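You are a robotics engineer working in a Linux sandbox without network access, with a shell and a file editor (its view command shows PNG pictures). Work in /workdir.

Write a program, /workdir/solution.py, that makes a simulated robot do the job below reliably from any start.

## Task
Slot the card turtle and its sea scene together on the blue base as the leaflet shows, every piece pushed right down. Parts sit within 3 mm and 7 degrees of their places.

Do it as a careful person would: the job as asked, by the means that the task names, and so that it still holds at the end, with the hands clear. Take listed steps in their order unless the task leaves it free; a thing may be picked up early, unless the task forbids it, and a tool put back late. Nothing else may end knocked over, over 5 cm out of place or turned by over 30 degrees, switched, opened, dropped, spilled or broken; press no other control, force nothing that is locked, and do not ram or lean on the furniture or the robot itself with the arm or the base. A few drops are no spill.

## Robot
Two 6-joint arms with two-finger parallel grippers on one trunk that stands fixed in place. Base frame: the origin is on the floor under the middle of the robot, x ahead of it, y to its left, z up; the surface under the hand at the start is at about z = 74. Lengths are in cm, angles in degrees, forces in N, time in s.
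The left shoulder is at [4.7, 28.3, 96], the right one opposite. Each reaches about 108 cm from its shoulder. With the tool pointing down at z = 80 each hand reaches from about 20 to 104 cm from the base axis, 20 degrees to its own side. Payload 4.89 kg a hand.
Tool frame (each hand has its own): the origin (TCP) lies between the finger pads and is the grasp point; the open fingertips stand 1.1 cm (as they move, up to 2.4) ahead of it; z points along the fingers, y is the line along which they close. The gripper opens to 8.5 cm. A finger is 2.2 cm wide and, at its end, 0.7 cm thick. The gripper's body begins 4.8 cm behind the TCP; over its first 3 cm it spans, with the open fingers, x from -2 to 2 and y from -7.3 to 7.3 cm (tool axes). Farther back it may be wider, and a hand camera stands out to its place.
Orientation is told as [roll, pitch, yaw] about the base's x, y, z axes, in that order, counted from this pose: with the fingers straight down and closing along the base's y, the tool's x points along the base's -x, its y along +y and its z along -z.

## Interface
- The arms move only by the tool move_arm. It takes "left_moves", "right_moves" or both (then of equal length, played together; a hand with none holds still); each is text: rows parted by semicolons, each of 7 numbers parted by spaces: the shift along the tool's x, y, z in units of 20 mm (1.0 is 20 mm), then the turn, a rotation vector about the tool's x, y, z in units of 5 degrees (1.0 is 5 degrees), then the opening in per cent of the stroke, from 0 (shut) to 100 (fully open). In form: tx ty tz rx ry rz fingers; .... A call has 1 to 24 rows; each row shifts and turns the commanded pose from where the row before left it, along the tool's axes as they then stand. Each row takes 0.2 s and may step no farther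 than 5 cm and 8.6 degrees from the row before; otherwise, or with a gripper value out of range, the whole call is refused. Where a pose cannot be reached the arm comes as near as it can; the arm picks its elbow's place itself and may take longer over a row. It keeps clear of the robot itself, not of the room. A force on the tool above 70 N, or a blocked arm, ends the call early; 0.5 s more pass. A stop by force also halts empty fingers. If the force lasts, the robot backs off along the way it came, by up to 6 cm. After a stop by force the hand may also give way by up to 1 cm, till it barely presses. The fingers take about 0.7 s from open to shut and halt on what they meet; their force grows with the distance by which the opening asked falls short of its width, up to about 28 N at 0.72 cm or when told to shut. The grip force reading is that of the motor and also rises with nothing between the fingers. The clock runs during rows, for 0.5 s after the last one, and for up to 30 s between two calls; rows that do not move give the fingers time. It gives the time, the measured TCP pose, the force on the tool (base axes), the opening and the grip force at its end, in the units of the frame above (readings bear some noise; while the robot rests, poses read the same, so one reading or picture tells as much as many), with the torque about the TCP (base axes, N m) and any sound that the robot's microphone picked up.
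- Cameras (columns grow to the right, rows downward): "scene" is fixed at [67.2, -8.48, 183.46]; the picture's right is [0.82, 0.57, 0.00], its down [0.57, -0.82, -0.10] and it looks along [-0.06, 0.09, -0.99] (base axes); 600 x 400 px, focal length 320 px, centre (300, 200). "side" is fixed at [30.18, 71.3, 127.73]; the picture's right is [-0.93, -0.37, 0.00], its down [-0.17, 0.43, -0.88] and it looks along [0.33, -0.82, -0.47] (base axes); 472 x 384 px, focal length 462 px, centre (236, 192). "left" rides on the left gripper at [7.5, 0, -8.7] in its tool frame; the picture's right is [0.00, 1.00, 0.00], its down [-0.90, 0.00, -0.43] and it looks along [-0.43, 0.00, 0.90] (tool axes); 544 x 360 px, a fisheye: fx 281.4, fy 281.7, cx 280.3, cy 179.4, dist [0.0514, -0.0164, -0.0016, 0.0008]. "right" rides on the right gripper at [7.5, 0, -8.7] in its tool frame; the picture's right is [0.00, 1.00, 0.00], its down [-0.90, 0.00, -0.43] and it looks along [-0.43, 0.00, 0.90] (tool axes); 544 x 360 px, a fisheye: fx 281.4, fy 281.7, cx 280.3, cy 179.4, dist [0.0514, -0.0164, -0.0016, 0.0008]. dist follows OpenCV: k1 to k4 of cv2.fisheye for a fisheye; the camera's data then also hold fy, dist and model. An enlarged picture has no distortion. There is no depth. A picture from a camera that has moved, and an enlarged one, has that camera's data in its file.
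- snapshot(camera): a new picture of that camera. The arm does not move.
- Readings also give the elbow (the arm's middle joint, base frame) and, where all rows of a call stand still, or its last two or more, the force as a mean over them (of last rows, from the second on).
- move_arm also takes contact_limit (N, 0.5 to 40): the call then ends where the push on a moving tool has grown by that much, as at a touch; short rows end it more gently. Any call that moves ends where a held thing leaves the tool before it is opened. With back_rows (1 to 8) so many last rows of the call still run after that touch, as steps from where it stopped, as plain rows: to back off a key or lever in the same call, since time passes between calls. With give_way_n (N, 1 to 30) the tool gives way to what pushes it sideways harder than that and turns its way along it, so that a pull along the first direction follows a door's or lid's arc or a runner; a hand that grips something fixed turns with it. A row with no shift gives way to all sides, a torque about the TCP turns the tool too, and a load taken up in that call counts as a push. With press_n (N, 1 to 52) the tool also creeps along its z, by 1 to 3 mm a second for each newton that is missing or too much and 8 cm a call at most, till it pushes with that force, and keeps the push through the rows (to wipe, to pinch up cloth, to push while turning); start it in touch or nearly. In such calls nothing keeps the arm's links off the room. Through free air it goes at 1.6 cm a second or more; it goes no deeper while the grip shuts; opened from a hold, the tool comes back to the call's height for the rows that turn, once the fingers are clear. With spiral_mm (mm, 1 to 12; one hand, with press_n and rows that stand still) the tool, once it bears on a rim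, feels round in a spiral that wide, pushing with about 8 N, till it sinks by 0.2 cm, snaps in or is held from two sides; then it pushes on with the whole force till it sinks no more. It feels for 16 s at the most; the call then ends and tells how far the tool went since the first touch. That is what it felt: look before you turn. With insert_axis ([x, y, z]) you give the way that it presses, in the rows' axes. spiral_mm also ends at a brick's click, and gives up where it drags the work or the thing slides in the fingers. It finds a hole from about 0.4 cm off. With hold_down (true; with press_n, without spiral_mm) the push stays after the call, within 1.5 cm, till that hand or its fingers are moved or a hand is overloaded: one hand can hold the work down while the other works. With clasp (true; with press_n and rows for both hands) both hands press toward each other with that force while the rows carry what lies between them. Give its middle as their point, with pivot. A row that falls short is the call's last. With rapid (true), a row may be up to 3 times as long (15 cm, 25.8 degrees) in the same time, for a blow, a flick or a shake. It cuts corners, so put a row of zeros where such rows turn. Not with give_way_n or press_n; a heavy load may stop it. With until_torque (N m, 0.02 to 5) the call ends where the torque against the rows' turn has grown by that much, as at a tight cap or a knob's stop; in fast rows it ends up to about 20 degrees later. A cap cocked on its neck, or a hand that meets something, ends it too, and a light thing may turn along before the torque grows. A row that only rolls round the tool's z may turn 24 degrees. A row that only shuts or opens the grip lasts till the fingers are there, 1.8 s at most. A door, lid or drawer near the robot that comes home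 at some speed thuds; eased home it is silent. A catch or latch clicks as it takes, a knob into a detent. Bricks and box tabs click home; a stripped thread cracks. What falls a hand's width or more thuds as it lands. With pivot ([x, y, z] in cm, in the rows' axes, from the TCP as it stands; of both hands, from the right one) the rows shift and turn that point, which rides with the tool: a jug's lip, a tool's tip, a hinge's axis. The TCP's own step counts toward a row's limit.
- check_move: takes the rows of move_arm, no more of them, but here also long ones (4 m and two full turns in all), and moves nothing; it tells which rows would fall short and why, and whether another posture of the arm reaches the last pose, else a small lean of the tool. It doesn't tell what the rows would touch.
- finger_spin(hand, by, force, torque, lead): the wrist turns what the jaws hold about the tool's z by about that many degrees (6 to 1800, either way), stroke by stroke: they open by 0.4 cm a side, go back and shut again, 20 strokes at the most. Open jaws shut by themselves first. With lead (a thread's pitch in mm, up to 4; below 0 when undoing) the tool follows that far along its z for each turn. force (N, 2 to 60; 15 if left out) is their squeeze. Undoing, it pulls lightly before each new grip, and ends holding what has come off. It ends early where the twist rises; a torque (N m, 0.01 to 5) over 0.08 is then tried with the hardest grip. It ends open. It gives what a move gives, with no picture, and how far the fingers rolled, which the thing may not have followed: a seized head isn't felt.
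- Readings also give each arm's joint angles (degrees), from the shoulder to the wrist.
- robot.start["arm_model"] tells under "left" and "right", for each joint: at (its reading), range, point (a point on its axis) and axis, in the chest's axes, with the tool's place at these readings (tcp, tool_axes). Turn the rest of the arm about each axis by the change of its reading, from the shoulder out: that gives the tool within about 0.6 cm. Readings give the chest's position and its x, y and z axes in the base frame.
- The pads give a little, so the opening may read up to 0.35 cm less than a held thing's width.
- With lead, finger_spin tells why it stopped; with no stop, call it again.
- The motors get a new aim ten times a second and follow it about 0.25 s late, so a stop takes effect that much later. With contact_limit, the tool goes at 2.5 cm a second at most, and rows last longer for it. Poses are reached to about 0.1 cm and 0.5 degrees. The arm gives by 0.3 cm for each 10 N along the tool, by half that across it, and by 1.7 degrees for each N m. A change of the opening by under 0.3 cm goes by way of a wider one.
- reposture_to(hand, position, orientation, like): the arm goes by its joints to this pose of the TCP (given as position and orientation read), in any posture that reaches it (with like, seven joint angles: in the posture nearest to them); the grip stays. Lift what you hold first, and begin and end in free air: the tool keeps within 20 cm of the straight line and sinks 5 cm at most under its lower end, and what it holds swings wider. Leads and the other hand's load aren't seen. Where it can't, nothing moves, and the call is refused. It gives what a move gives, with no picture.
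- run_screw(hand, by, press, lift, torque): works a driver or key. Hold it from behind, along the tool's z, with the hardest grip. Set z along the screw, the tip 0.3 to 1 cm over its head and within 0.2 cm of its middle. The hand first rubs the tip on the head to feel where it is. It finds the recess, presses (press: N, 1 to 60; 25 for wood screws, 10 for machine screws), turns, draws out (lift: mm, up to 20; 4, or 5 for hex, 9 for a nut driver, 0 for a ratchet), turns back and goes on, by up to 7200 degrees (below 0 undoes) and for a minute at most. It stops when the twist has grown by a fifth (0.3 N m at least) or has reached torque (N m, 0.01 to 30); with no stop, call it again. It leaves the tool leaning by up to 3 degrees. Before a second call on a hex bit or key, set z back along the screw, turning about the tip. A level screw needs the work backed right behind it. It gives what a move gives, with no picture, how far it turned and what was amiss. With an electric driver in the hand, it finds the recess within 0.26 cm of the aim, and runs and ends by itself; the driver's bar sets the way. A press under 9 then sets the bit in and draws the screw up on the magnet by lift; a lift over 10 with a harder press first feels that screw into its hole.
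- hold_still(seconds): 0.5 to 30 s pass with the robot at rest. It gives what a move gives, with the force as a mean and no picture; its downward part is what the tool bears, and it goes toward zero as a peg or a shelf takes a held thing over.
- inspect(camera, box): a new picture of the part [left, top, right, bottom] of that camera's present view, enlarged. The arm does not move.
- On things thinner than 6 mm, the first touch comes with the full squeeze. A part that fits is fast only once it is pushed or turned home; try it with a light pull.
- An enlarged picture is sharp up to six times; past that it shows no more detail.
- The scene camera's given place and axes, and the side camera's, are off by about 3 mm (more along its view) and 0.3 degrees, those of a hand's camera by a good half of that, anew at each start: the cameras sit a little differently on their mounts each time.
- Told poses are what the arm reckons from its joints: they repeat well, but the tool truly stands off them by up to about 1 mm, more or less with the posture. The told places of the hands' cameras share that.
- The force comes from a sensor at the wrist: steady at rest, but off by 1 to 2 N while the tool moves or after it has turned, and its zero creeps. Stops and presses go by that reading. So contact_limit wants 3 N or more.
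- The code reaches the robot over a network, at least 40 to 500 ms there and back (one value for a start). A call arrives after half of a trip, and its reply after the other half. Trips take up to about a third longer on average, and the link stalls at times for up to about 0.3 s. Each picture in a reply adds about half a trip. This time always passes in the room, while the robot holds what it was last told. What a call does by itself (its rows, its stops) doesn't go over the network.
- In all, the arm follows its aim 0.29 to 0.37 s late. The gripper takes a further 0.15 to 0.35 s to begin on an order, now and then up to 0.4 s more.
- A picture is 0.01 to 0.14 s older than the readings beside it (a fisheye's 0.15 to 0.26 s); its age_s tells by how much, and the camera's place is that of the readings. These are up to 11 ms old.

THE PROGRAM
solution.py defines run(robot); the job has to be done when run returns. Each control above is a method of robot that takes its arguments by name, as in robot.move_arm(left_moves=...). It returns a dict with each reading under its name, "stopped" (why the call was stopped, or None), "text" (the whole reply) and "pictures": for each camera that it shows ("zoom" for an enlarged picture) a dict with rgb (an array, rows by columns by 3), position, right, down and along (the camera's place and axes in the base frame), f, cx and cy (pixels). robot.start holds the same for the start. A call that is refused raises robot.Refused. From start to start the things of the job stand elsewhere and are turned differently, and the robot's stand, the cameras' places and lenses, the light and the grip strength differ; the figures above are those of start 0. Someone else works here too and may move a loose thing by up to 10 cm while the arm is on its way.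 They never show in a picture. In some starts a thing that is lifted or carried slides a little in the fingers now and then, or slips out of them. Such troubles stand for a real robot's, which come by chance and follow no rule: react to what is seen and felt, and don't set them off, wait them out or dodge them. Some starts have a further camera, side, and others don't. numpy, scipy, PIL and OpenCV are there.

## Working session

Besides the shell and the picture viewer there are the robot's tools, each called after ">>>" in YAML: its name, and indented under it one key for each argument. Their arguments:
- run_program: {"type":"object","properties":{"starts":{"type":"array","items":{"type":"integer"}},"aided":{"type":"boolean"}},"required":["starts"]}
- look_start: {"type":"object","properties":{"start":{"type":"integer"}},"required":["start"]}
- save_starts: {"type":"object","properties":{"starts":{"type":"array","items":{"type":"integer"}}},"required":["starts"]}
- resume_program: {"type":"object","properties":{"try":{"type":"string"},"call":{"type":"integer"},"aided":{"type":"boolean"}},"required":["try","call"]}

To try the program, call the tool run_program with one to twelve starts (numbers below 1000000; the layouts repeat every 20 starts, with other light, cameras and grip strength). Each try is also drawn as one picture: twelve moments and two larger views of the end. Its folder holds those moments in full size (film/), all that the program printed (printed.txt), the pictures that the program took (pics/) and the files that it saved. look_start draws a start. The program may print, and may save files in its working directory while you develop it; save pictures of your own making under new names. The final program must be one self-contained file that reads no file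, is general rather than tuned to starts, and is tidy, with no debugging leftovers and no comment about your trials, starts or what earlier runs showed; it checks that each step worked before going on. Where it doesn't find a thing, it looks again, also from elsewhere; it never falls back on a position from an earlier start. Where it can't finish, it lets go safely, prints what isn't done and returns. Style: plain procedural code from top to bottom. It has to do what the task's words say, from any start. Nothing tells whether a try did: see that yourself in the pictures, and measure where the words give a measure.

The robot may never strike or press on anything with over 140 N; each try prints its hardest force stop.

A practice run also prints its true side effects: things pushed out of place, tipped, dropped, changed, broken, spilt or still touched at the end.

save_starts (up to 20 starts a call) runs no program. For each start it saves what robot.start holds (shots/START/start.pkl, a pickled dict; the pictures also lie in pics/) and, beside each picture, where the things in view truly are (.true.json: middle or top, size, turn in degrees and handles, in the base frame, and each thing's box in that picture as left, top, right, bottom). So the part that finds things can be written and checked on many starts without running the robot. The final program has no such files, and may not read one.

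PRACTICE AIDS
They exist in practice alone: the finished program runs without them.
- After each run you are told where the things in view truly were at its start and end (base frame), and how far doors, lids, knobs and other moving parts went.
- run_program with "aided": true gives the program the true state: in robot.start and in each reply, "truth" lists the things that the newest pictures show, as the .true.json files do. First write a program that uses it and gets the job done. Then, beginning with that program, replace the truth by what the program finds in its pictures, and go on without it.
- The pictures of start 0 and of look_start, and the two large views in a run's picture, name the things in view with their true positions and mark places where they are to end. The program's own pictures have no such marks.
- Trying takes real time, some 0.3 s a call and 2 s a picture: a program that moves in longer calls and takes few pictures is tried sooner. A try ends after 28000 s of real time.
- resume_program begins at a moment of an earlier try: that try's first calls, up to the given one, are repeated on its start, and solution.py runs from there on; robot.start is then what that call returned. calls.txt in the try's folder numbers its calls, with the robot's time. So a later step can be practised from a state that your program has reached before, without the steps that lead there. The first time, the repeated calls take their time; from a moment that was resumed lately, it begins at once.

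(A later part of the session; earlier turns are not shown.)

```bash
cd /workdir && cat src/g_grips.py src/h_look.py
```

```text
# ---------------------------------------------------------------- choosing grips
# A grip is the tool's pose in the piece's frame. Costs rank the choices; the lowest is taken.

FROM_ABOVE = inverse(UPRIGHT) @ pointing_down(90)  # fingers on the faces, coming from the top edge
FLIPS = (np.eye(4), turn("z", 180))
EDGE_BITE = 0.8  # how far the fingertips pass a card that they hold by its edges, where there is room
STEEPEST = 52  # the most that a hand leans near the tray
HANDOVER_COST = 2.5


@cache
def face_grips(name):
    """Grips with a pad on each face of the card."""
    kind, grips = KINDS[name], []
    for angle in range(0, 360, 15):
        frame = turn("z", angle)
        x, y, _ = place(inverse(frame), kind.area).T
        for across in np.arange(-10, 10.1, 0.5):
            between = y[np.abs(x - across) < 1.1]
            for depth in (3.4, 2.9, 2.4, 1.9, 1.4)[not kind.tab:] if len(between) else ():
                tip = y[np.abs(x - across) < 1.6].max() - depth
                area = (between > tip).sum() * 0.2 ** 2
                if area > 1.3:
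                    at = frame @ shift(across, tip + fingertip(CARD), 0) @ FROM_ABOVE
                    cost = 1 - 0.13 * min(area, 7) + 0.04 * abs(across - x.mean())
                    grips += [SimpleNamespace(pose=at @ flip, width=CARD, depth=depth, cost=cost) for flip in FLIPS]
    return grips


@cache
def edge_grips(name):
    """Grips on two opposite edges of the card, for one that lies flat."""
    kind, grips = KINDS[name], []
    edge, offsets = along_line(kind.outline, 0.05), np.arange(-12, 12, 0.1)
    approaches = [turn("y", angle) @ flip for angle in (0, 25, -25, 180, 155, 205) for flip in FLIPS]
    for angle in range(0, 180, 10):
        frame = turn("z", angle)
        x, y, _ = place(inverse(frame), edge).T
        between = np.abs(x - offsets[:, None]) < 1.05
        high, low = np.where(between, y, -20).max(1), np.where(between, y, 20).min(1)
        # Both pads must bear on edges that face them, opposite each other, even if the hand is a little off.
        touching = [np.ma.array(np.broadcast_to(x, between.shape), mask=~between | (np.abs(y - side[:, None]) > 0.05))
                    for side in (high, low)]
        skew = np.maximum(touching[0].min(1) - touching[1].max(1), touching[1].min(1) - touching[0].max(1)).filled(9)
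        even = np.maximum(np.abs(np.gradient(high)), np.abs(np.gradient(low))) < 0.035
        leeway = 0.1 * ndimage.distance_transform_edt(even & (skew < 0.12 * (high - low)) & (np.abs(high - low - 4.3) < 3.2))
        for i in np.flatnonzero(leeway[::2] > 0.25) * 2:
            width, at = high[i] - low[i], frame @ shift(offsets[i], (high[i] + low[i]) / 2, 0)
            cost = 1.5 - min(leeway[i], 0.6) + 0.05 * abs(offsets[i] - x.mean()) + max(0, skew[i])
            grips += [SimpleNamespace(pose=at @ approach @ shift(0, 0, EDGE_BITE - fingertip(width)), width=width, depth=EDGE_BITE,
                                      cost=cost + 0.3 * (abs(approach[2, 2]) < 1)) for approach in approaches]
    return grips


def lean_of(goal):
    return np.degrees(np.arccos(np.clip(-goal[2, 2], -1, 1)))


def posture_cost(job, hand, goal):
    """Prefers an upright hand with its camera away from the other hand, on an arm that is not stretched."""
    return (lean_of(goal) / 45) ** 2 + 0.1 * (1 - SIDE[hand] * goal[0, 0]) + 0.02 * max(0, 6 - posture(job, hand, goal).spare)


def hover_height(kind):
    return 3.0 if kind.tab else 9.0


def places(piece):
    """The poses in which the piece is as the leaflet shows."""
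    return [piece.place, piece.place @ turn("y", 180)][:1 + piece.kind.symmetric]


def plan_insertion(job, piece, hand, grip, points):
    """The cost of setting the piece in its place with this grip, and the piece's pose there."""
    best, boxes = (np.inf, None), hand_boxes(AJAR)
    lever = abs(place(grip.pose, (0, 0, 1.2))[0])
    for target in places(piece) if grip.width == CARD else ():
        seat = target @ grip.pose
        if lean_of(seat) > 35 or not in_reach(job, hand, seat, shift(0, 0, hover_height(piece.kind) + 1) @ seat):
            continue
        room = gap(seat, boxes, points)
        # An arch that is well into the ribs can be let go a little short of the base.
        if gap_to_ground(seat, boxes) > 0.4 and (room > 0.1 or not piece.kind.tab and gap(shift(0, 0, 2.2) @ seat, boxes, points) > 0):
            cost = posture_cost(job, hand, seat) + lean_of(seat) / 40 + 0.06 * lever ** 2 + 0.5 * np.clip(0.4 - room, 0, 0.4) + (room <= 0.1)
            best = min(best, (cost, target), key=lambda plan: plan[0])
    return best


def takers(job, piece, hand):
    """The grips by which this hand may take the piece from the other, with all that they cost, the best first."""
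    points, ranked = obstacles(job, but=piece), []
    for grip in face_grips(piece.kind.name):
        cost = plan_insertion(job, piece, hand, grip, points)[0] if grip.pose[1, 2] < -0.8 else np.inf
        # Failing that, a grip that leaves the top free for handing the piece back.
        top = np.linalg.norm(place(grip.pose, (0, 0, 1.2))[:2] - (0, piece.kind.outline[:, 1].max()))
        ranked.append((grip.cost + min(cost, 2 * HANDOVER_COST + max(0, 4 - top) + abs(grip.pose[1, 2])), grip))
    return sorted(ranked, key=lambda entry: entry[0])


def plan_handover(held, ranked):
    """The cost of the best of the ranked grips that keeps clear of the holding hand, and that grip."""
    best = (np.inf, None)
    giver, giver_boxes = place(held.pose, hand_points(held.width)), hand_boxes(held.width + 1)
    taker, taker_boxes = hand_points(TAKING), hand_boxes(TAKING)
    for cost, grip in ranked:
        if cost > best[0]:
            break
        apart = np.degrees(np.arccos(np.clip(held.pose[:3, 2] @ grip.pose[:3, 2], -1, 1)))
        cost += ((apart - 90) / 60) ** 2
        if apart > 55 and cost < best[0]:
            room = min(gap(grip.pose, taker_boxes, giver), gap(held.pose, giver_boxes, place(grip.pose, taker)))
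            if room > 0.15:
                best = min(best, (cost + 1.5 * max(0, 0.6 - room), grip), key=lambda plan: plan[0])
    return HANDOVER_COST + best[0], best[1]


def pick_options(piece):
    """Ways to close the fingers on the piece as it stands or lies: least cost, grip, tool pose and opening."""
    options = []
    for askew in (0,) if piece.standing else (0, 18, -18, 36, -36):
        # Fingers that come a little askew set a leaning card upright as they shut.
        swing = shift(0, 0, 1.4) @ turn("x", askew) @ shift(0, 0, -1.4)
        opening = READY + (0 if piece.standing else 0.3 + abs(askew) / 20)
        options += [(grip.cost + abs(askew) / 45, grip, piece.pose @ grip.pose @ swing, opening)
                    for grip in face_grips(piece.kind.name) if askew == 0 or grip.depth < 2.5]
    if not piece.standing:
        options += [(grip.cost + HANDOVER_COST, grip, piece.pose @ grip.pose, min(STROKE, grip.width + 1.4))
                    for grip in edge_grips(piece.kind.name)]
    options = [option for option in options if lean_of(option[2]) < STEEPEST]
    return sorted(options, key=lambda option: option[0] + (lean_of(option[2]) / 45) ** 2)


def plan_pick(job, piece):
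    """The best way to take the piece up, all the way to its place considered, or None if there is none."""
    best, ranked = None, {}
    points, own = obstacles(job, but=piece), place(piece.pose, piece.kind.cloud)
    near = points[np.linalg.norm(points - own.mean(0), axis=1) < 24]
    for least, grip, goal, opening in pick_options(piece):
        if best and least + (lean_of(goal) / 45) ** 2 > best.cost:
            break
        boxes, by_edges = np.r_[hand_boxes(opening), hand_boxes(grip.width)], grip.width > CARD
        short = -gap_to_ground(goal, boxes) / -goal[2, 2]
        if short > ((EDGE_BITE - 0.08 if abs(grip.pose[2, 2]) > 0.99 else 0.3) if by_edges else -0.3):
            continue
        if by_edges and short > 0:
            back = shift(0, 0, -short)
            grip, goal = SimpleNamespace(pose=grip.pose @ back, width=grip.width, depth=EDGE_BITE - short, cost=grip.cost), goal @ back
            least += 0.4 * short
        room = gap(goal, boxes, near)
        if room < 0.15 or not by_edges and gap(goal, hand_boxes(opening), own) < 0.1:
            continue
        least += (1 if piece.standing else 2.5) * max(0, 0.7 - room) + 0.5 * sum(
            np.abs(goal - failed).max() < 1 for failed in piece.failed) ** 2
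        for hand in HANDS:
            if SIDE[hand] * goal[0, 3] < -17 or not in_reach(job, hand, goal, goal @ shift(0, 0, -4), shift(0, 0, 4) @ goal):
                continue
            cost = least + posture_cost(job, hand, goal) + 0.02 * max(0, -SIDE[hand] * goal[0, 3])
            cost -= HANDOVER_COST * by_edges
            after = plan_insertion(job, piece, hand, grip, points)[0]
            if np.isinf(after) and (not best or cost + HANDOVER_COST < best.cost) and not (piece.standing and best):
                if hand not in ranked:
                    ranked[hand] = takers(job, piece, OTHER[hand])
                after = plan_handover(grip, ranked[hand])[0]
            if cost + after < (best.cost if best else np.inf):
                best = SimpleNamespace(cost=cost + after, hand=hand, grip=grip, goal=goal, opening=opening)
    return best


# ---------------------------------------------------------------- looking for the pieces

AROUND = [(0, 22), (80, 20), (-70, 12), (130, 10), (0, -12), (40, 0)]  # yaw and lean of views from all sides


def hand_for(spot):
    return "left" if spot[0] < 0 else "right"


def middle_of(piece):
    return place(piece.pose, piece.kind.middle)


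def frame_for(kind, at, spare=1.0):
    """Points that a picture of the piece at that pose has to take in."""
    return place(at, box_around(kind.outline.min(0) - spare, kind.outline.max(0) + spare))


def look(job, hand, points):
    view = photograph(job, hand, points)
    analyse(view, job.balance[hand])
    return view


def look_at(job, hand, piece, at, spare=1.0):
    return evidence(look(job, hand, frame_for(piece.kind, at, spare)), piece.kind, others(job, piece))


def go_to_view(job, hand, target, choices, opening=STROKE):
    """Takes the hand to the first of the views that is open to it, and tells whether there was one."""
    for distance, yaw, lean, above in choices:
        goal = viewpoint(job, hand, target, distance, SIDE[hand] * yaw, lean, above)
        if np.abs(aim(job, hand) - goal).max() < 0.3:
            return True
        if in_reach(job, hand, goal) and is_clear(goal, hand_boxes(opening), obstacles(job, hand)):
            travel(job, hand, goal, opening)
            return True
    return False


def upright(at):
    """The pose without its lean."""
    return shift(*at[:3, 3]) @ turn("z", np.degrees(np.arctan2(at[1, 0], at[0, 0]))) @ UPRIGHT


def survey(job):
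    """Finds the pieces in the racks and gives each the nearest place that is meant for its kind."""
    wanted, found = [name for name, _, _ in LEAFLET], []
    for yaw, lean in ((0, 20), (25, 28), (-25, 12)):
        for hand in HANDS if wanted else ():
            centres = [np.array([29 * SIDE[hand], y, 2]) for y in (-10, 0, 10)]
            views = [look(job, hand, box_around(centre - (13, 3, 2), centre + (13, 3, 2))) for centre in centres
                     if go_to_view(job, hand, centre, [(34, yaw, lean, 10)])]
            for one in find_in_rack(views, wanted, found, centres[0] - (12, 4, 2), centres[-1] + (12, 4, 10)):
                found.append(one)
                wanted.remove(one.kind.name)
    for name in PIECES:
        pieces = [piece for piece in job.pieces if piece.kind.name == name]
        poses = [upright(one.pose) for one in found if one.kind.name == name]
        order = min(permutations(pieces, len(poses)),
                    key=lambda order: sum(np.linalg.norm((piece.place - at)[:2, 3]) for piece, at in zip(order, poses)))
        for piece, at in zip(order, poses):
            piece.pose, piece.home, piece.standing = at, at, True


def find_in_slot(job, piece):
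    """Has a close look at a piece that should stand in its rack, and tells whether it does."""
    hand = hand_for(middle_of(piece))
    if not go_to_view(job, hand, middle_of(piece), [(28, yaw, 22, 12) for yaw in (0, 20, 40)], READY):
        return False
    found = fit([look_at(job, hand, piece, piece.pose)], piece.kind, piece.pose, (0.3, 0, 0.3, 1, 0.7, 0))
    if found.quality < SURE or np.any(np.abs(difference(piece.home, found.pose)) > (0.5, 0.5, 0.5, 6, 4, 4)):
        return False
    piece.pose = upright(found.pose)
    return True


def search_around(job, piece, centre, radius, distance, count):
    """The best fit of the piece within the radius of a point, from several sides; None if it is out of sight."""
    hand, views = hand_for(centre), []
    low, high = np.r_[centre[:2] - radius, TABLE], np.r_[centre[:2] + radius, 11]
    park(job, OTHER[hand])
    for yaw, lean in AROUND:
        if len(views) < count and go_to_view(job, hand, centre, [(distance, yaw, lean, 12)]):
            sphere = centre + radius * np.r_[np.eye(3), -np.eye(3)]
            views.append(evidence(look(job, hand, sphere), piece.kind, others(job, piece)))
    if len(views) < 2:
        return None
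    found = find_fallen(views, piece.kind, low, high)
    # Standing in a slot and lying flat are the likeliest ways to come to rest, so they win a near tie.
    guesses = [(at, (0.2, 0.3, 0.1, 2, 1, 2)) for at in (piece.home, piece.place)
               if at is not None and np.linalg.norm(at[:2, 3] - centre[:2]) < radius]
    if abs(found.pose[2, 2]) > 0.98:
        normal = found.pose[:3, 2] * np.sign(found.pose[2, 2])
        level = pose(axes=Rotation.align_vectors([(0, 0, 1)], [normal])[0].as_matrix())
        guesses.append((shift(*middle_of(found)) @ level @ shift(*-middle_of(found)) @ found.pose, (0.15, 0.15, 0.1, 0, 0, 2)))
    likely = max((fit(views, piece.kind, at, spread) for at, spread in guesses), key=lambda one: one.score, default=found)
    return likely if likely.score > 0.95 * found.score else found


def hunt(job, piece):
    """Finds a piece however it lies: first where it was last, then all over the tray."""
    spots = [piece.last, *((x, y) for y in (0, 14, -14) for x in (-29, 0, 29))]
    for spot in spots:
        rough = search_around(job, piece, np.r_[spot, 1], 16, 38, 3)
        if rough and rough.quality > 0.7 * SURE:
            found = search_around(job, piece, middle_of(rough), 2.5 + np.linalg.norm(piece.kind.outline - piece.kind.middle, axis=1).max(), 29, 4)
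            if found and found.quality > SURE:
                break
    else:
        raise Trouble("it is nowhere to be seen")
    # What has fallen rests on the tray or the table.
    points = place(found.pose, piece.kind.cloud)
    afloat = (points[:, 2] - ground(points)).min() - CARD / 2 * abs(found.pose[2, 2])
    piece.pose, piece.last = shift(0, 0, -afloat * (abs(afloat) < 0.35 and abs(found.pose[2, 2]) > 0.3)) @ found.pose, middle_of(found)[:2]
    piece.standing = piece.home is not None and misplacement(piece, piece.home)[0] < 0.4


def misplacement(piece, wanted):
    """How far the piece is from a pose, with 15 degrees counted as 1 cm, and that pose as nearly turned as may be."""
    centre, results = shift(*piece.kind.middle), []
    for at in (wanted, wanted @ turn("y", 180))[:1 + piece.kind.symmetric]:
        error = difference(at @ centre, piece.pose @ centre)
        results.append((max(np.linalg.norm(error[:3]), np.linalg.norm(error[3:]) / 15), at))
    return min(results, key=lambda result: result[0])


def watch(job, hand, piece, choice=0):
    """Takes the free hand to where it sees the piece's face just above its place."""
    target = piece.place[:3, 3] + (0, 0, hover_height(piece.kind) + piece.kind.middle[1] - 0.5)
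    yaws = (35, 20, 50) if piece.kind.tab else (75, 60, 90)
    return go_to_view(job, hand, target, [(distance, yaw, 20, -14) for yaw in yaws[choice:] for distance in (34, 38)])


def observe(job, piece):
    """Has the free hand see how the piece sits in the fingers, and tells whether it could."""
    holder, kind, random = tool(job, piece.hand), piece.kind, np.random.default_rng(0)
    expected, pads = holder @ inverse(piece.grip.pose), place(piece.grip.pose, (0, 0, 1.4))
    views = [look_at(job, OTHER[piece.hand], piece, expected, 2)]
    found = fit(views, kind, expected, (0.4, 0.8, 0, 0, 0, 6), pads)
    turns = nudges(random.uniform(-1, 1, (12000, 6)) * (2.5, 2.5, 0, 0, 0, 180))
    turns[::2] = turns[::2] @ turn("y", 180)
    other_way = best_fits(views, kind, expected @ shift(*pads) @ turns @ shift(*-pads), (0.3, 0.3, 0, 0, 0, 5), 2)[0]
    if other_way.score > found.score + 0.1:
        found = other_way
    if found.quality < SURE:
        return False
    # The slot that a piece came from tells its place in the fingers better than a picture does, unless it has slid.
    if not piece.standing or np.any(np.abs(difference(expected, found.pose)[[0, 1, 5]]) > (0.22, 0.25, 1.5)):
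        piece.grip = SimpleNamespace(pose=inverse(found.pose) @ holder, width=CARD)
    return True


def looks_seated(job, piece, views):
    found = fit(views, piece.kind, piece.place, (0.2, 0.3, 0, 2, 0, 2))
    return found.quality > SURE and misplacement(found, piece.place)[0] < SEATED
```

```bash
cd /workdir && cat src/i_handle.py src/j_run.py; cat dev/log.py dev/sub.py dev/odd.sh
```

```text
# ---------------------------------------------------------------- handling the pieces

def is_held(job, hand, width):
    return abs(job.reading[hand + "_opening"] - width) < (0.18 if width == CARD else 0.9)


def check_held(job, piece):
    if not is_held(job, piece.hand, piece.grip.width):
        raise Trouble("it is not in the %s hand" % piece.hand)


def take_hold(job, piece, plan):
    """Closes the fingers on the piece where it is."""
    hand, grip = plan.hand, plan.grip
    piece.failed.append(plan.goal)
    travel(job, hand, backed_off(job, hand, plan.goal, plan.opening), plan.opening)
    if grip.width == CARD:
        drive(job, hand, [plan.goal], step=0.5, contact_limit=6)
    else:
        # Feel for the ground, then leave room for the fingertips to swing forward.
        swing = fingertip(grip.width) - fingertip(plan.opening)
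        drive(job, hand, [plan.goal @ shift(0, 0, -0.7)], step=0.5, contact_limit=5)
        if drive(job, hand, [plan.goal @ shift(0, 0, swing + 0.35)], step=0.12, contact_limit=4):
            drive(job, hand, [aim(job, hand) @ shift(0, 0, 0.03 - swing)])
    if difference(plan.goal, tool(job, hand))[2] < -0.7:
        raise Trouble("the %s hand met something on its way in" % hand)
    drive(job, hand, [], opening=SHUT, rest=3)
    if not is_held(job, hand, grip.width):
        raise Trouble("the %s hand missed it" % hand)
    piece.grip = SimpleNamespace(pose=grip.pose @ inverse(plan.goal) @ tool(job, hand), width=grip.width)
    if piece.standing:
        piece.grip = SimpleNamespace(pose=grip.pose @ shift(*difference(plan.goal, tool(job, hand))[:3] * (1, 0, 1)), width=CARD)
    piece.hand, piece.last, piece.pose = hand, middle_of(piece)[:2], None


def pick_up(job, piece, plan):
    if piece.standing and SIDE[plan.hand] * plan.goal[0, 3] > 17:
        watch(job, OTHER[plan.hand], piece)
    else:
        park(job, OTHER[plan.hand])
    take_hold(job, piece, plan)
    move(job, plan.hand, shift(0, 0, 3) @ aim(job, plan.hand), step=0.5, contact_limit=15)
    check_held(job, piece)
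    piece.failed.pop()


def open_spots(job, hand):
    """Points on this hand's rack, the farthest from all pieces first."""
    spots, points = plane_grid(SIDE[hand] * np.arange(21, 36, 3.5), np.arange(-5, 6, 2.5)).reshape(-1, 3), obstacles(job)
    return sorted(spots, key=lambda spot: 0.1 * np.linalg.norm(spot) - min(9, np.linalg.norm(points - spot, axis=1).min(initial=9)))


def meeting_pose(job, giver, held, taken):
    """A pose of the piece at which both hands have it, each leaning towards its own side."""
    across, up = held[:3, 2] - taken[:3, 2], 0.05 * held[:3, 0] - held[:3, 2] - taken[:3, 2]
    axes = Rotation.align_vectors([(-SIDE[giver], 0, 0), (0, 0, 1)], [across, up], weights=(np.inf, 1))[0].as_matrix()
    card = pose(axes=axes) @ shift(*-place(taken, (0, 0, 1.4)))
    height, points = 9 + 0.4 * max(0, lean_of(card @ held) - 45), obstacles(job)
    for rise in (0, 3, 6, 10):
        for spot in [*open_spots(job, giver), (12 * SIDE[giver], -3, 0)]:
            for heading in (0, 20, -20, 40, -40):
                at = shift(*spot) @ shift(0, 0, height + rise) @ turn("z", heading) @ card
                if (in_reach(job, giver, at @ held, at @ held @ shift(0, 0, -8))
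                        and in_reach(job, OTHER[giver], at @ taken, at @ taken @ shift(0, 0, -8))
                        and all(is_clear(shift(0, 0, -3) @ at @ grip, hand_boxes(6), points) for grip in (held, taken))):
                    return at
    raise Trouble("the hands cannot meet")


def hand_over(job, piece):
    """Passes the piece to the other hand, for a grip with which it can be slotted in."""
    giver, taker = piece.hand, OTHER[piece.hand]
    grip = plan_handover(piece.grip, takers(job, piece, taker))[1]
    if grip is None:
        raise Trouble("the %s hand finds nowhere to take it" % taker)
    park(job, taker)
    travel(job, giver, meeting_pose(job, giver, piece.grip.pose, grip.pose) @ piece.grip.pose, load=piece)
    check_held(job, piece)
    piece.last = tool(job, giver)[:2, 3]
    goal = tool(job, giver) @ inverse(piece.grip.pose) @ grip.pose
    travel(job, taker, goal @ shift(0, 0, -grip.depth - 4), TAKING)
    move(job, taker, goal, step=0.5, contact_limit=8)
    drive(job, taker, [], opening=SHUT, rest=3)
    if not is_held(job, taker, CARD):
        raise Trouble("the %s hand missed it" % taker)
    opening = piece.grip.width + 1
    piece.hand, piece.grip, piece.standing = taker, grip, False
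    drive(job, giver, [], opening=opening, rest=2)
    move(job, giver, aim(job, giver) @ shift(0, 0, -8), step=2)
    check_held(job, piece)


def height_left(job, piece, target):
    return (tool(job, piece.hand) @ inverse(piece.grip.pose))[2, 3] - target[2, 3]


def press_home(job, piece, target, feel=False):
    """Lowers the held piece into its place and presses it down; feeling round for the slot, if asked to."""
    hand, seat = piece.hand, target @ piece.grip.pose
    drive(job, hand, [shift(0, 0, -0.1) @ seat], step=0.4, contact_limit=5)
    check_held(job, piece)
    left = height_left(job, piece, target)
    way = dict(spiral_mm=4) if feel and left > 0.6 else dict(give_way_n=2)
    drive(job, hand, [], rest=int(np.clip(6 + 10 * left, 6, 24)), press_n=8, insert_axis=[-float(part) for part in seat[2, :3]], **way)
    check_held(job, piece)


def let_go(job, piece, at):
    hand = piece.hand
    drive(job, hand, [shift(0, 0, 0.3) @ aim(job, hand)])
    drive(job, hand, [], opening=AJAR, rest=2)
    piece.hand, piece.pose, piece.last, piece.standing = None, at, at[:2, 3], False
    move(job, hand, backed_off(job, hand, aim(job, hand), AJAR), step=1.5)


def insert(job, piece):
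    """Carries the piece to its place and slots it in, unless it has slid too far in the fingers for that."""
    hand, hover = piece.hand, shift(0, 0, hover_height(piece.kind))
    target = plan_insertion(job, piece, hand, piece.grip, obstacles(job))[1]
    travel(job, hand, hover @ target @ piece.grip.pose, load=piece)
    for feel in (False, True, True):
        check_held(job, piece)
        piece.last, before = target[:2, 3], piece.grip
        if not any(watch(job, OTHER[hand], piece, choice) and observe(job, piece) for choice in range(3)) and not piece.standing:
            raise Trouble("its place in the fingers is not to be seen")
        target = plan_insertion(job, piece, hand, piece.grip, obstacles(job))[1]
        if target is None:
            return
        if piece.grip is not before:
            goal = hover @ target @ piece.grip.pose
            if np.abs(difference(aim(job, hand), goal)[3:]).max() > 20:
                travel(job, hand, goal, load=piece)
            move(job, hand, goal, step=1)
        press_home(job, piece, target, feel)
        if height_left(job, piece, target) > 0.35:
            piece.standing = False
            observe(job, piece)
        if height_left(job, piece, target) < (0.45 if piece.kind.tab else 2.3):
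            return let_go(job, piece, target)
        move(job, hand, shift(0, 0, hover[2, 3] - height_left(job, piece, target)) @ aim(job, hand), step=1)
    raise Trouble("it does not go in")


def straighten(job, piece, plan):
    """Presses down, upright, a piece that is in its slot but leans or stands proud."""
    target = misplacement(piece, piece.place)[1]
    park(job, OTHER[plan.hand])
    take_hold(job, piece, plan)
    press_home(job, piece, target)
    let_go(job, piece, target)


def put_down(job, piece):
    """Lays the held piece down on a free part of a rack."""
    hand, goals = piece.hand, []
    park(job, OTHER[hand])
    for spot in open_spots(job, hand)[:5]:
        for heading in (0, 90, -90, 180):
            turned = turn("z", heading) @ pose(axes=aim(job, hand)[:3, :3])
            points = place(turned @ inverse(piece.grip.pose), piece.kind.outline)
            goals.append(shift(*(spot - (*points[:, :2].mean(0), points[:, 2].min() - 2.5))) @ turned)
    goal = next((goal for goal in goals if in_reach(job, hand, goal)), goals[0])
    travel(job, hand, goal, load=piece)
    drive(job, hand, [shift(0, 0, -2.5) @ goal], step=0.4, contact_limit=4)
    drive(job, hand, [], opening=piece.grip.width + 2, rest=3)
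    piece.hand, piece.last, piece.standing = None, goal[:2, 3], False
    drive(job, hand, [aim(job, hand) @ shift(0, 0, -6)], step=1.5)


def drag(job, piece):
    """Slides a piece that the fingers cannot get at towards free space, under the shut fingertips."""
    hand, points = hand_for(middle_of(piece)), obstacles(job, but=piece)
    own, boxes, tree = place(piece.pose, piece.kind.cloud), hand_boxes(SHUT), cKDTree(obstacles(job, but=piece))
    spots = sorted(place(piece.pose, piece.kind.area[::7]), key=lambda spot: np.linalg.norm(spot - own.mean(0)))
    touches = [shift(*spot) @ pointing_down(SIDE[hand] * yaw) @ shift(0, 0, -fingertip(SHUT)) for spot in spots for yaw in (0, 45, 90, -45)]
    ways = []
    for way in [turn("z", angle)[:3, 0] * length for angle in range(0, 360, 30) for length in (2, 4, 7)]:
        passed = [own + way * part for part in (0.25, 0.5, 0.75, 1)]
        room = [tree.query(cloud)[0].min() for cloud in (own, *passed)]
        blocked = min(room) < min(room[0], 0.6) - 0.1 or any(np.any(ground(cloud) > cloud[:, 2] + 0.3) for cloud in passed)
        if not blocked and np.mean(ground(passed[-1]) > TABLE) >= np.mean(ground(own) > TABLE):
            ways.append((min(room[-1], 5) + 2 * np.mean(ground(passed[-1]) == 0) - 0.1 * np.linalg.norm(way), way))
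    for _, way in sorted(ways, key=lambda entry: -entry[0]):
        for touch in touches:
            path = [shift(*way * part) @ touch for part in (0, 0.5, 1)]
            if in_reach(job, hand, *path) and all(gap(goal, boxes, points) > 0.2 for goal in path):
                park(job, OTHER[hand])
                travel(job, hand, backed_off(job, hand, touch, SHUT), SHUT)
                drive(job, hand, [shift(0, 0, -1) @ touch], step=0.3, contact_limit=3)
                drive(job, hand, [shift(*way) @ aim(job, hand)], step=0.3, press_n=4)
                move(job, hand, backed_off(job, hand, aim(job, hand), SHUT), step=1.5)
                piece.last = middle_of(piece)[:2] + way[:2]
                return
    raise Trouble("the fingers cannot get at it")


def back_off(job, piece):
    """After a mishap: notes whether the piece is still held, and draws the empty hands away from it."""
    if piece.hand and not is_held(job, piece.hand, piece.grip.width):
        piece.last, piece.hand = (piece.last + tool(job, piece.hand)[:2, 3]) / 2, None
    piece.standing = False
    for hand in HANDS:
        if hand != piece.hand and tool(job, hand)[2, 3] < 20:
            drive(job, hand, [], opening=max(AJAR, job.opening[hand], job.reading[hand + "_opening"] + 0.5 * (job.opening[hand] == SHUT)), rest=2)
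            drive(job, hand, [aim(job, hand) @ shift(0, 0, -5)], step=1.5)


# ---------------------------------------------------------------- the job

SEATED = 0.25  # how near its place a piece has to be seen


def check_placed(job, piece, placer):
    """Looks whether the piece that was just let go is right down in its place."""
    hand = OTHER[placer]
    if not piece.kind.tab:
        # The arches hide one another, so each is looked at from its own end of the shell.
        hand = hand_for(piece.place[:2, 3])
        if hand != placer:
            park(job, placer)
        go_to_view(job, hand, middle_of(piece), [(30, 90, 25, 5), (30, 70, 25, 5)])
    return looks_seated(job, piece, [look_at(job, hand, piece, piece.place)])


def build(job, piece):
    """Gets one piece into its place from wherever it is, and tells whether that worked."""
    mishaps = straightened = 0
    for _ in range(14):
        try:
            if piece.hand and mishaps > 1:
                put_down(job, piece)
            if not piece.hand:
                mishaps = 0
                if not (piece.standing and find_in_slot(job, piece)):
                    hunt(job, piece)
                off = misplacement(piece, piece.place)[0]
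                # A seated arch must never be drawn out again, for it would lift the ribs with it.
                if off < SEATED + straightened * (0.08 if piece.kind.tab else 0.25):
                    return True
                plan = plan_pick(job, piece)
                if plan is None:
                    drag(job, piece)
                    continue
                if off < (0.7 if piece.kind.tab else 2.0) and straightened < 2:
                    straightened += 1
                    straighten(job, piece, plan)
                    continue
                pick_up(job, piece, plan)
            if plan_insertion(job, piece, piece.hand, piece.grip, obstacles(job))[1] is None:
                hand_over(job, piece)
                continue
            placer = piece.hand
            insert(job, piece)
            if not piece.hand and check_placed(job, piece, placer):
                return True
        except Trouble as trouble:
            print("%s: %s" % (piece.kind.name, trouble))
            mishaps += 1
            back_off(job, piece)
    if piece.hand:
        put_down(job, piece)
    return False


def inspect_all(job):
    """The figures that do not look right in a last view from each side; the shell's pieces hold one another."""
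    doubtful = []
    for hand in HANDS:
        park(job, OTHER[hand])
        centre = np.array([6 * SIDE[hand], 0, 3])
        views = [look(job, hand, box_around(centre - (8, 11, 3), centre + (8, 11, 5))) for yaw in (0, 50)
                 if go_to_view(job, hand, centre, [(36, yaw, 25, 8)])]
        for piece in job.pieces:
            if piece.kind.name in FIGURES and hand_for(piece.place[:2, 3]) == hand:
                if not looks_seated(job, piece, [evidence(view, piece.kind, others(job, piece)) for view in views]):
                    doubtful.append(piece)
    return doubtful


def new_piece(name, x, y):
    kind = KINDS[name]
    return SimpleNamespace(
        kind=kind, place=shift(x, y, 0) @ turn("z", 0 if kind.tab else 90) @ UPRIGHT,
        pose=None,  # where it is, if that is known and it is not held
        home=None, standing=False,  # its slot in the rack, and whether it stands there or was drawn straight from there
        last=np.zeros(2),  # where to look for it first
        hand=None, grip=None,  # who holds it, and how
        failed=[],  # tool poses at which taking it has failed
        done=False)


def new_job(robot):
    start = robot.start
    return SimpleNamespace(
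        robot=robot, reading=start, pieces=[new_piece(*entry) for entry in LEAFLET],
        arm={hand: measure_arm(start, hand) for hand in HANDS},
        aim={hand: told_pose(start, hand) for hand in HANDS},
        opening=dict.fromkeys(HANDS, STROKE),
        base=dict.fromkeys(HANDS, turn("z", -90)),  # the base's pose in the robot's frame, as each arm finds it
        mount={hand: inverse(told_pose(start, hand)) @ camera_pose(start["pictures"][hand]) for hand in HANDS},
        mount_error=dict.fromkeys(HANDS, np.eye(4)), balance={})


def assemble(job):
    find_base(job)
    for hand in HANDS:
        calibrate(job, hand)
        park(job, hand)
    survey(job)
    waiting = iter(job.pieces)
    for step in STEPS:
        pieces = [next(waiting) for _ in step]
        for piece in pieces * 2:
            piece.done = piece.done or build(job, piece)
        if not all(piece.done for piece in pieces):
            raise Trouble("a step of the leaflet cannot be finished")
    for piece in inspect_all(job):
        piece.done = build(job, piece)


def run(robot):
    job = new_job(robot)
    try:
        assemble(job)
    except (Trouble, robot.Refused) as trouble:
        print("Stopped: %s" % trouble)
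    for hand in HANDS:
        try:
            for piece in job.pieces:
                if piece.hand == hand:
                    put_down(job, piece)
            park(job, hand)
        except (Trouble, robot.Refused) as trouble:
            print("Clearing away: %s" % trouble)
    missing = [piece.kind.name for piece in job.pieces if not piece.done]
    print("Not in place: " + ", ".join(missing) if missing else "All pieces are in place.")


# ---- dev logging
import pickle, time, traceback
CAP = 2100
_run = run
def run(robot):
    np.set_printoptions(precision=2, suppress=True, linewidth=200); G = globals(); t0 = time.time(); S = SimpleNamespace(job=None, n=0, piece=None, last=None, stack=[], drops=[], rng=None)
    def say(*a): print('%4.0f' % S.job.reading['t'], *a)
    def desc(T): return 'at %s u%s n%s' % (T[:3, 3], T[:3, 0], T[:3, 2])
    def state(job): return dict(pieces=[dict(vars(p), kind=p.kind.name) for p in job.pieces], base=dict(job.base), aim=dict(job.aim), opening=dict(job.opening), balance=dict(job.balance), reading={k: x for k, x in job.reading.items() if k not in ('pictures', 'truth', 'arm_model')}, cur=[p is S.piece for p in job.pieces].index(True) if S.piece else None)
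    def wrap(name, before=None, after=None):
        f = G[name]
        def g(*a, **k):
            if before: before(*a, **k)
            S.stack.append(name)
            try: r = f(*a, **k)
            finally: S.stack.pop()
            if after: after(r, *a, **k)
            return r
        G[name] = g
    class Rb:
        def __getattr__(s, n):
            if n == 'inspect':
                def f(**k): S.last = robot.inspect(**k); return S.last
                return f
            return getattr(robot, n)
    def made(r, *a): S.job = r; r.robot = Rb(); S.rng = np.random.default_rng(int(abs(robot.start['pictures']['scene']['position'][0]) * 1000) + SEED)
    wrap('new_job', after=made)
    def shot(v, job, hand, pts):
        if time.time() - t0 > CAP and S.stack != ['final', 'photograph'] and S.stack != ['final']: raise TimeoutError('dev time cap')
        pickle.dump(dict(tag=' '.join(S.stack), hand=hand, view=vars(v), truth=S.last.get('truth'), balance=job.balance.get(hand), state=state(job)), open('v%03d.pkl' % S.n, 'wb')); S.n += 1
    wrap('photograph', after=shot)
    def drove(s, job, hand, goals, **k):
        if s and 'as was asked' not in s: say('  stop', S.stack[-3:], hand, s[:90], tool(job, hand)[:3, 3], job.reading[hand + '_opening'])
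        elif not s and goals:
            e = difference(goals[-1], tool(job, hand))
            if np.abs(e[:3]).max() > 0.45 or np.abs(e[3:]).max() > 1.5: say('  off', S.stack[-3:], hand, goals[-1][:3, 3], e)
    wrap('drive', after=drove)
    wrap('calibrate', after=lambda r, job, h: say(h, job.base[h][:3, 3], difference(np.eye(4), job.mount_error[h])))
    wrap('survey', after=lambda r, job: say('survey missing', [p.kind.name for p in job.pieces if p.pose is None], S.n))
    def begin(job, p): S.piece = p; say('==', p.kind.name, p.place[:2, 3], 'v%d' % S.n, 'real %.0f' % (time.time() - t0)); S.drops = [1] * int(S.rng.random() < DROP(p))
    wrap('build', before=begin, after=lambda r, job, p: r or say('FAILED', p.kind.name))
    def fitted(r, views, kind, guess, *a, **k):
        if S.stack and S.stack[-1] in ('find_in_slot', 'observe', 'looks_seated'):
            e = difference(guess, r.pose); odd = r.quality < 0.7 or np.abs(e[:3]).max() > 0.2 or np.abs(e[3:]).max() > 2.5
            if odd or VERBOSE: say('  fit', S.stack[-1], kind.name, e, 'q %.2f s %.2f' % (r.quality, r.score), 'v%d' % (S.n - 1))
    wrap('fit', after=fitted)
    for n in ('find_in_slot', 'observe', 'best_fits', 'hunt', 'travel', 'insert', 'pick_up', 'let_go', 'back_off', 'watch', 'inspect_all'): wrap(n)
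    wrap('looks_seated', after=lambda r, job, p, v: r or say('  NOT SEATED?', p.kind.name))
    def searched(r, job, p, c, rad, *a):
        tr = [(t['centre'], t['tilt']) for t in (S.last.get('truth') or []) if r and np.linalg.norm(np.array(t['centre']) - place(job.base['right'], middle_of(r))) < 2]
        say('  search', c, 'v%d' % (S.n - 1), r and ('q %.2f s %.2f mid %s ' % (r.quality, r.score, middle_of(r)) + desc(r.pose)), [(place(inverse(job.base['right']), c_), t) for c_, t in tr])
    wrap('search_around', after=searched)
    def planned(r, job, p):
        if not p.standing or not r or lean_of(r.goal) > 1:
            say('  plan', r and '%s cost %.2f width %.1f depth %.2f lean %.0f tip %s ax %s open %.1f' % (r.hand, r.cost, r.grip.width, r.grip.depth, lean_of(r.goal), place(r.grip.pose, (0, 0, 2.3)), r.grip.pose[:3, 2], r.opening))
    wrap('plan_pick', after=planned)
    wrap('take_hold', after=lambda r, job, p, plan: p.standing or say('  took', difference(plan.goal, tool(job, plan.hand)), job.reading[plan.hand + '_opening'], job.reading[plan.hand + '_wrist_force']))
    wrap('meeting_pose', after=lambda r, job, g, a, b: say('  meet', r[:3, 3], 'lean %.0f' % lean_of(r @ a), 'taker tip', place(b, (0, 0, 2.4)), b[:3, 2]))
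    wrap('hand_over', after=lambda r, job, p: say('  handed over'))
    def pressed(r, job, p, target, feel=False):
        left = height_left(job, p, target)
        if abs(left) > 0.2 or feel or VERBOSE: say('  pressed left %.2f' % left, feel, difference(target @ p.grip.pose, tool(job, p.hand)))
    wrap('press_home', after=pressed)
    for n in ('straighten', 'put_down', 'drag'): wrap(n, before=lambda *a, n=n: say('  ' + n))
    mv = G['move']
    def move2(job, hand, *goals, **k):
        p = S.piece
        if S.drops and p and p.hand == hand and S.stack[-2:] == ['insert', 'travel'] and goals:
            a, b = aim(job, hand), goals[-1]; d = np.linalg.norm((b - a)[:2, 3])
            if d > 1 and S.rng.random() < max(0.35, d / 22):
                path = sweep(job, hand, a, b, 0.5); mv(job, hand, path[S.rng.integers(len(path))]); S.drops.pop(); say('  DROP', tool(job, hand)[:3, 3])
                drive(job, hand, [], opening=0.8, rest=1); drive(job, hand, [shift(0, 0, 4) @ aim(job, hand)]); drive(job, hand, [], opening=SHUT, rest=2); raise Trouble('dropped on purpose')
        return mv(job, hand, *goals, **k)
    G['move'] = move2
    try: _run(robot)
    except TimeoutError: print('TIME CAP'); return
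    except Exception: print(traceback.format_exc()); return
    job = S.job; S.stack = ['final']
    if not any(p.hand for p in job.pieces): go_to_view(job, 'right', (0, 0, 3), [(38, 0, 20, 8)]); photograph(job, 'right', box_around((-14, -12, 0), (14, 12, 10))); park(job, 'right')
    print('real', time.time() - t0)
_run2 = run
def run(robot):
    _run2(robot); print('.' * 1500)
def sub(f,*pairs):
    f=f if '/' in f else '/workdir/src/'+f
    s=open(f).read()
    for a,b in pairs:
        if isinstance(a,tuple):
            i=s.index(a[0]); j=s.index(a[1],i) if a[1] else len(s); s=s[:i]+b+s[j:]
        else:
            assert a in s,(f,a); s=s.replace(a,b)
    open(f,'w').write(s)
#!/bin/bash
# prints the unusual lines of a run's log
grep -v "^\.\.\.\.\." /workdir/runs/$1/printed.txt | awk '/==/{h=$0; next} /fit (find_in_slot|observe|looks_seated).*q (1|2)\./ && !/sign/{next} /pressed left -?0.[01].* False/{next} {if(h){print h; h=""} print}' | cut -c1-${2:-190}
```

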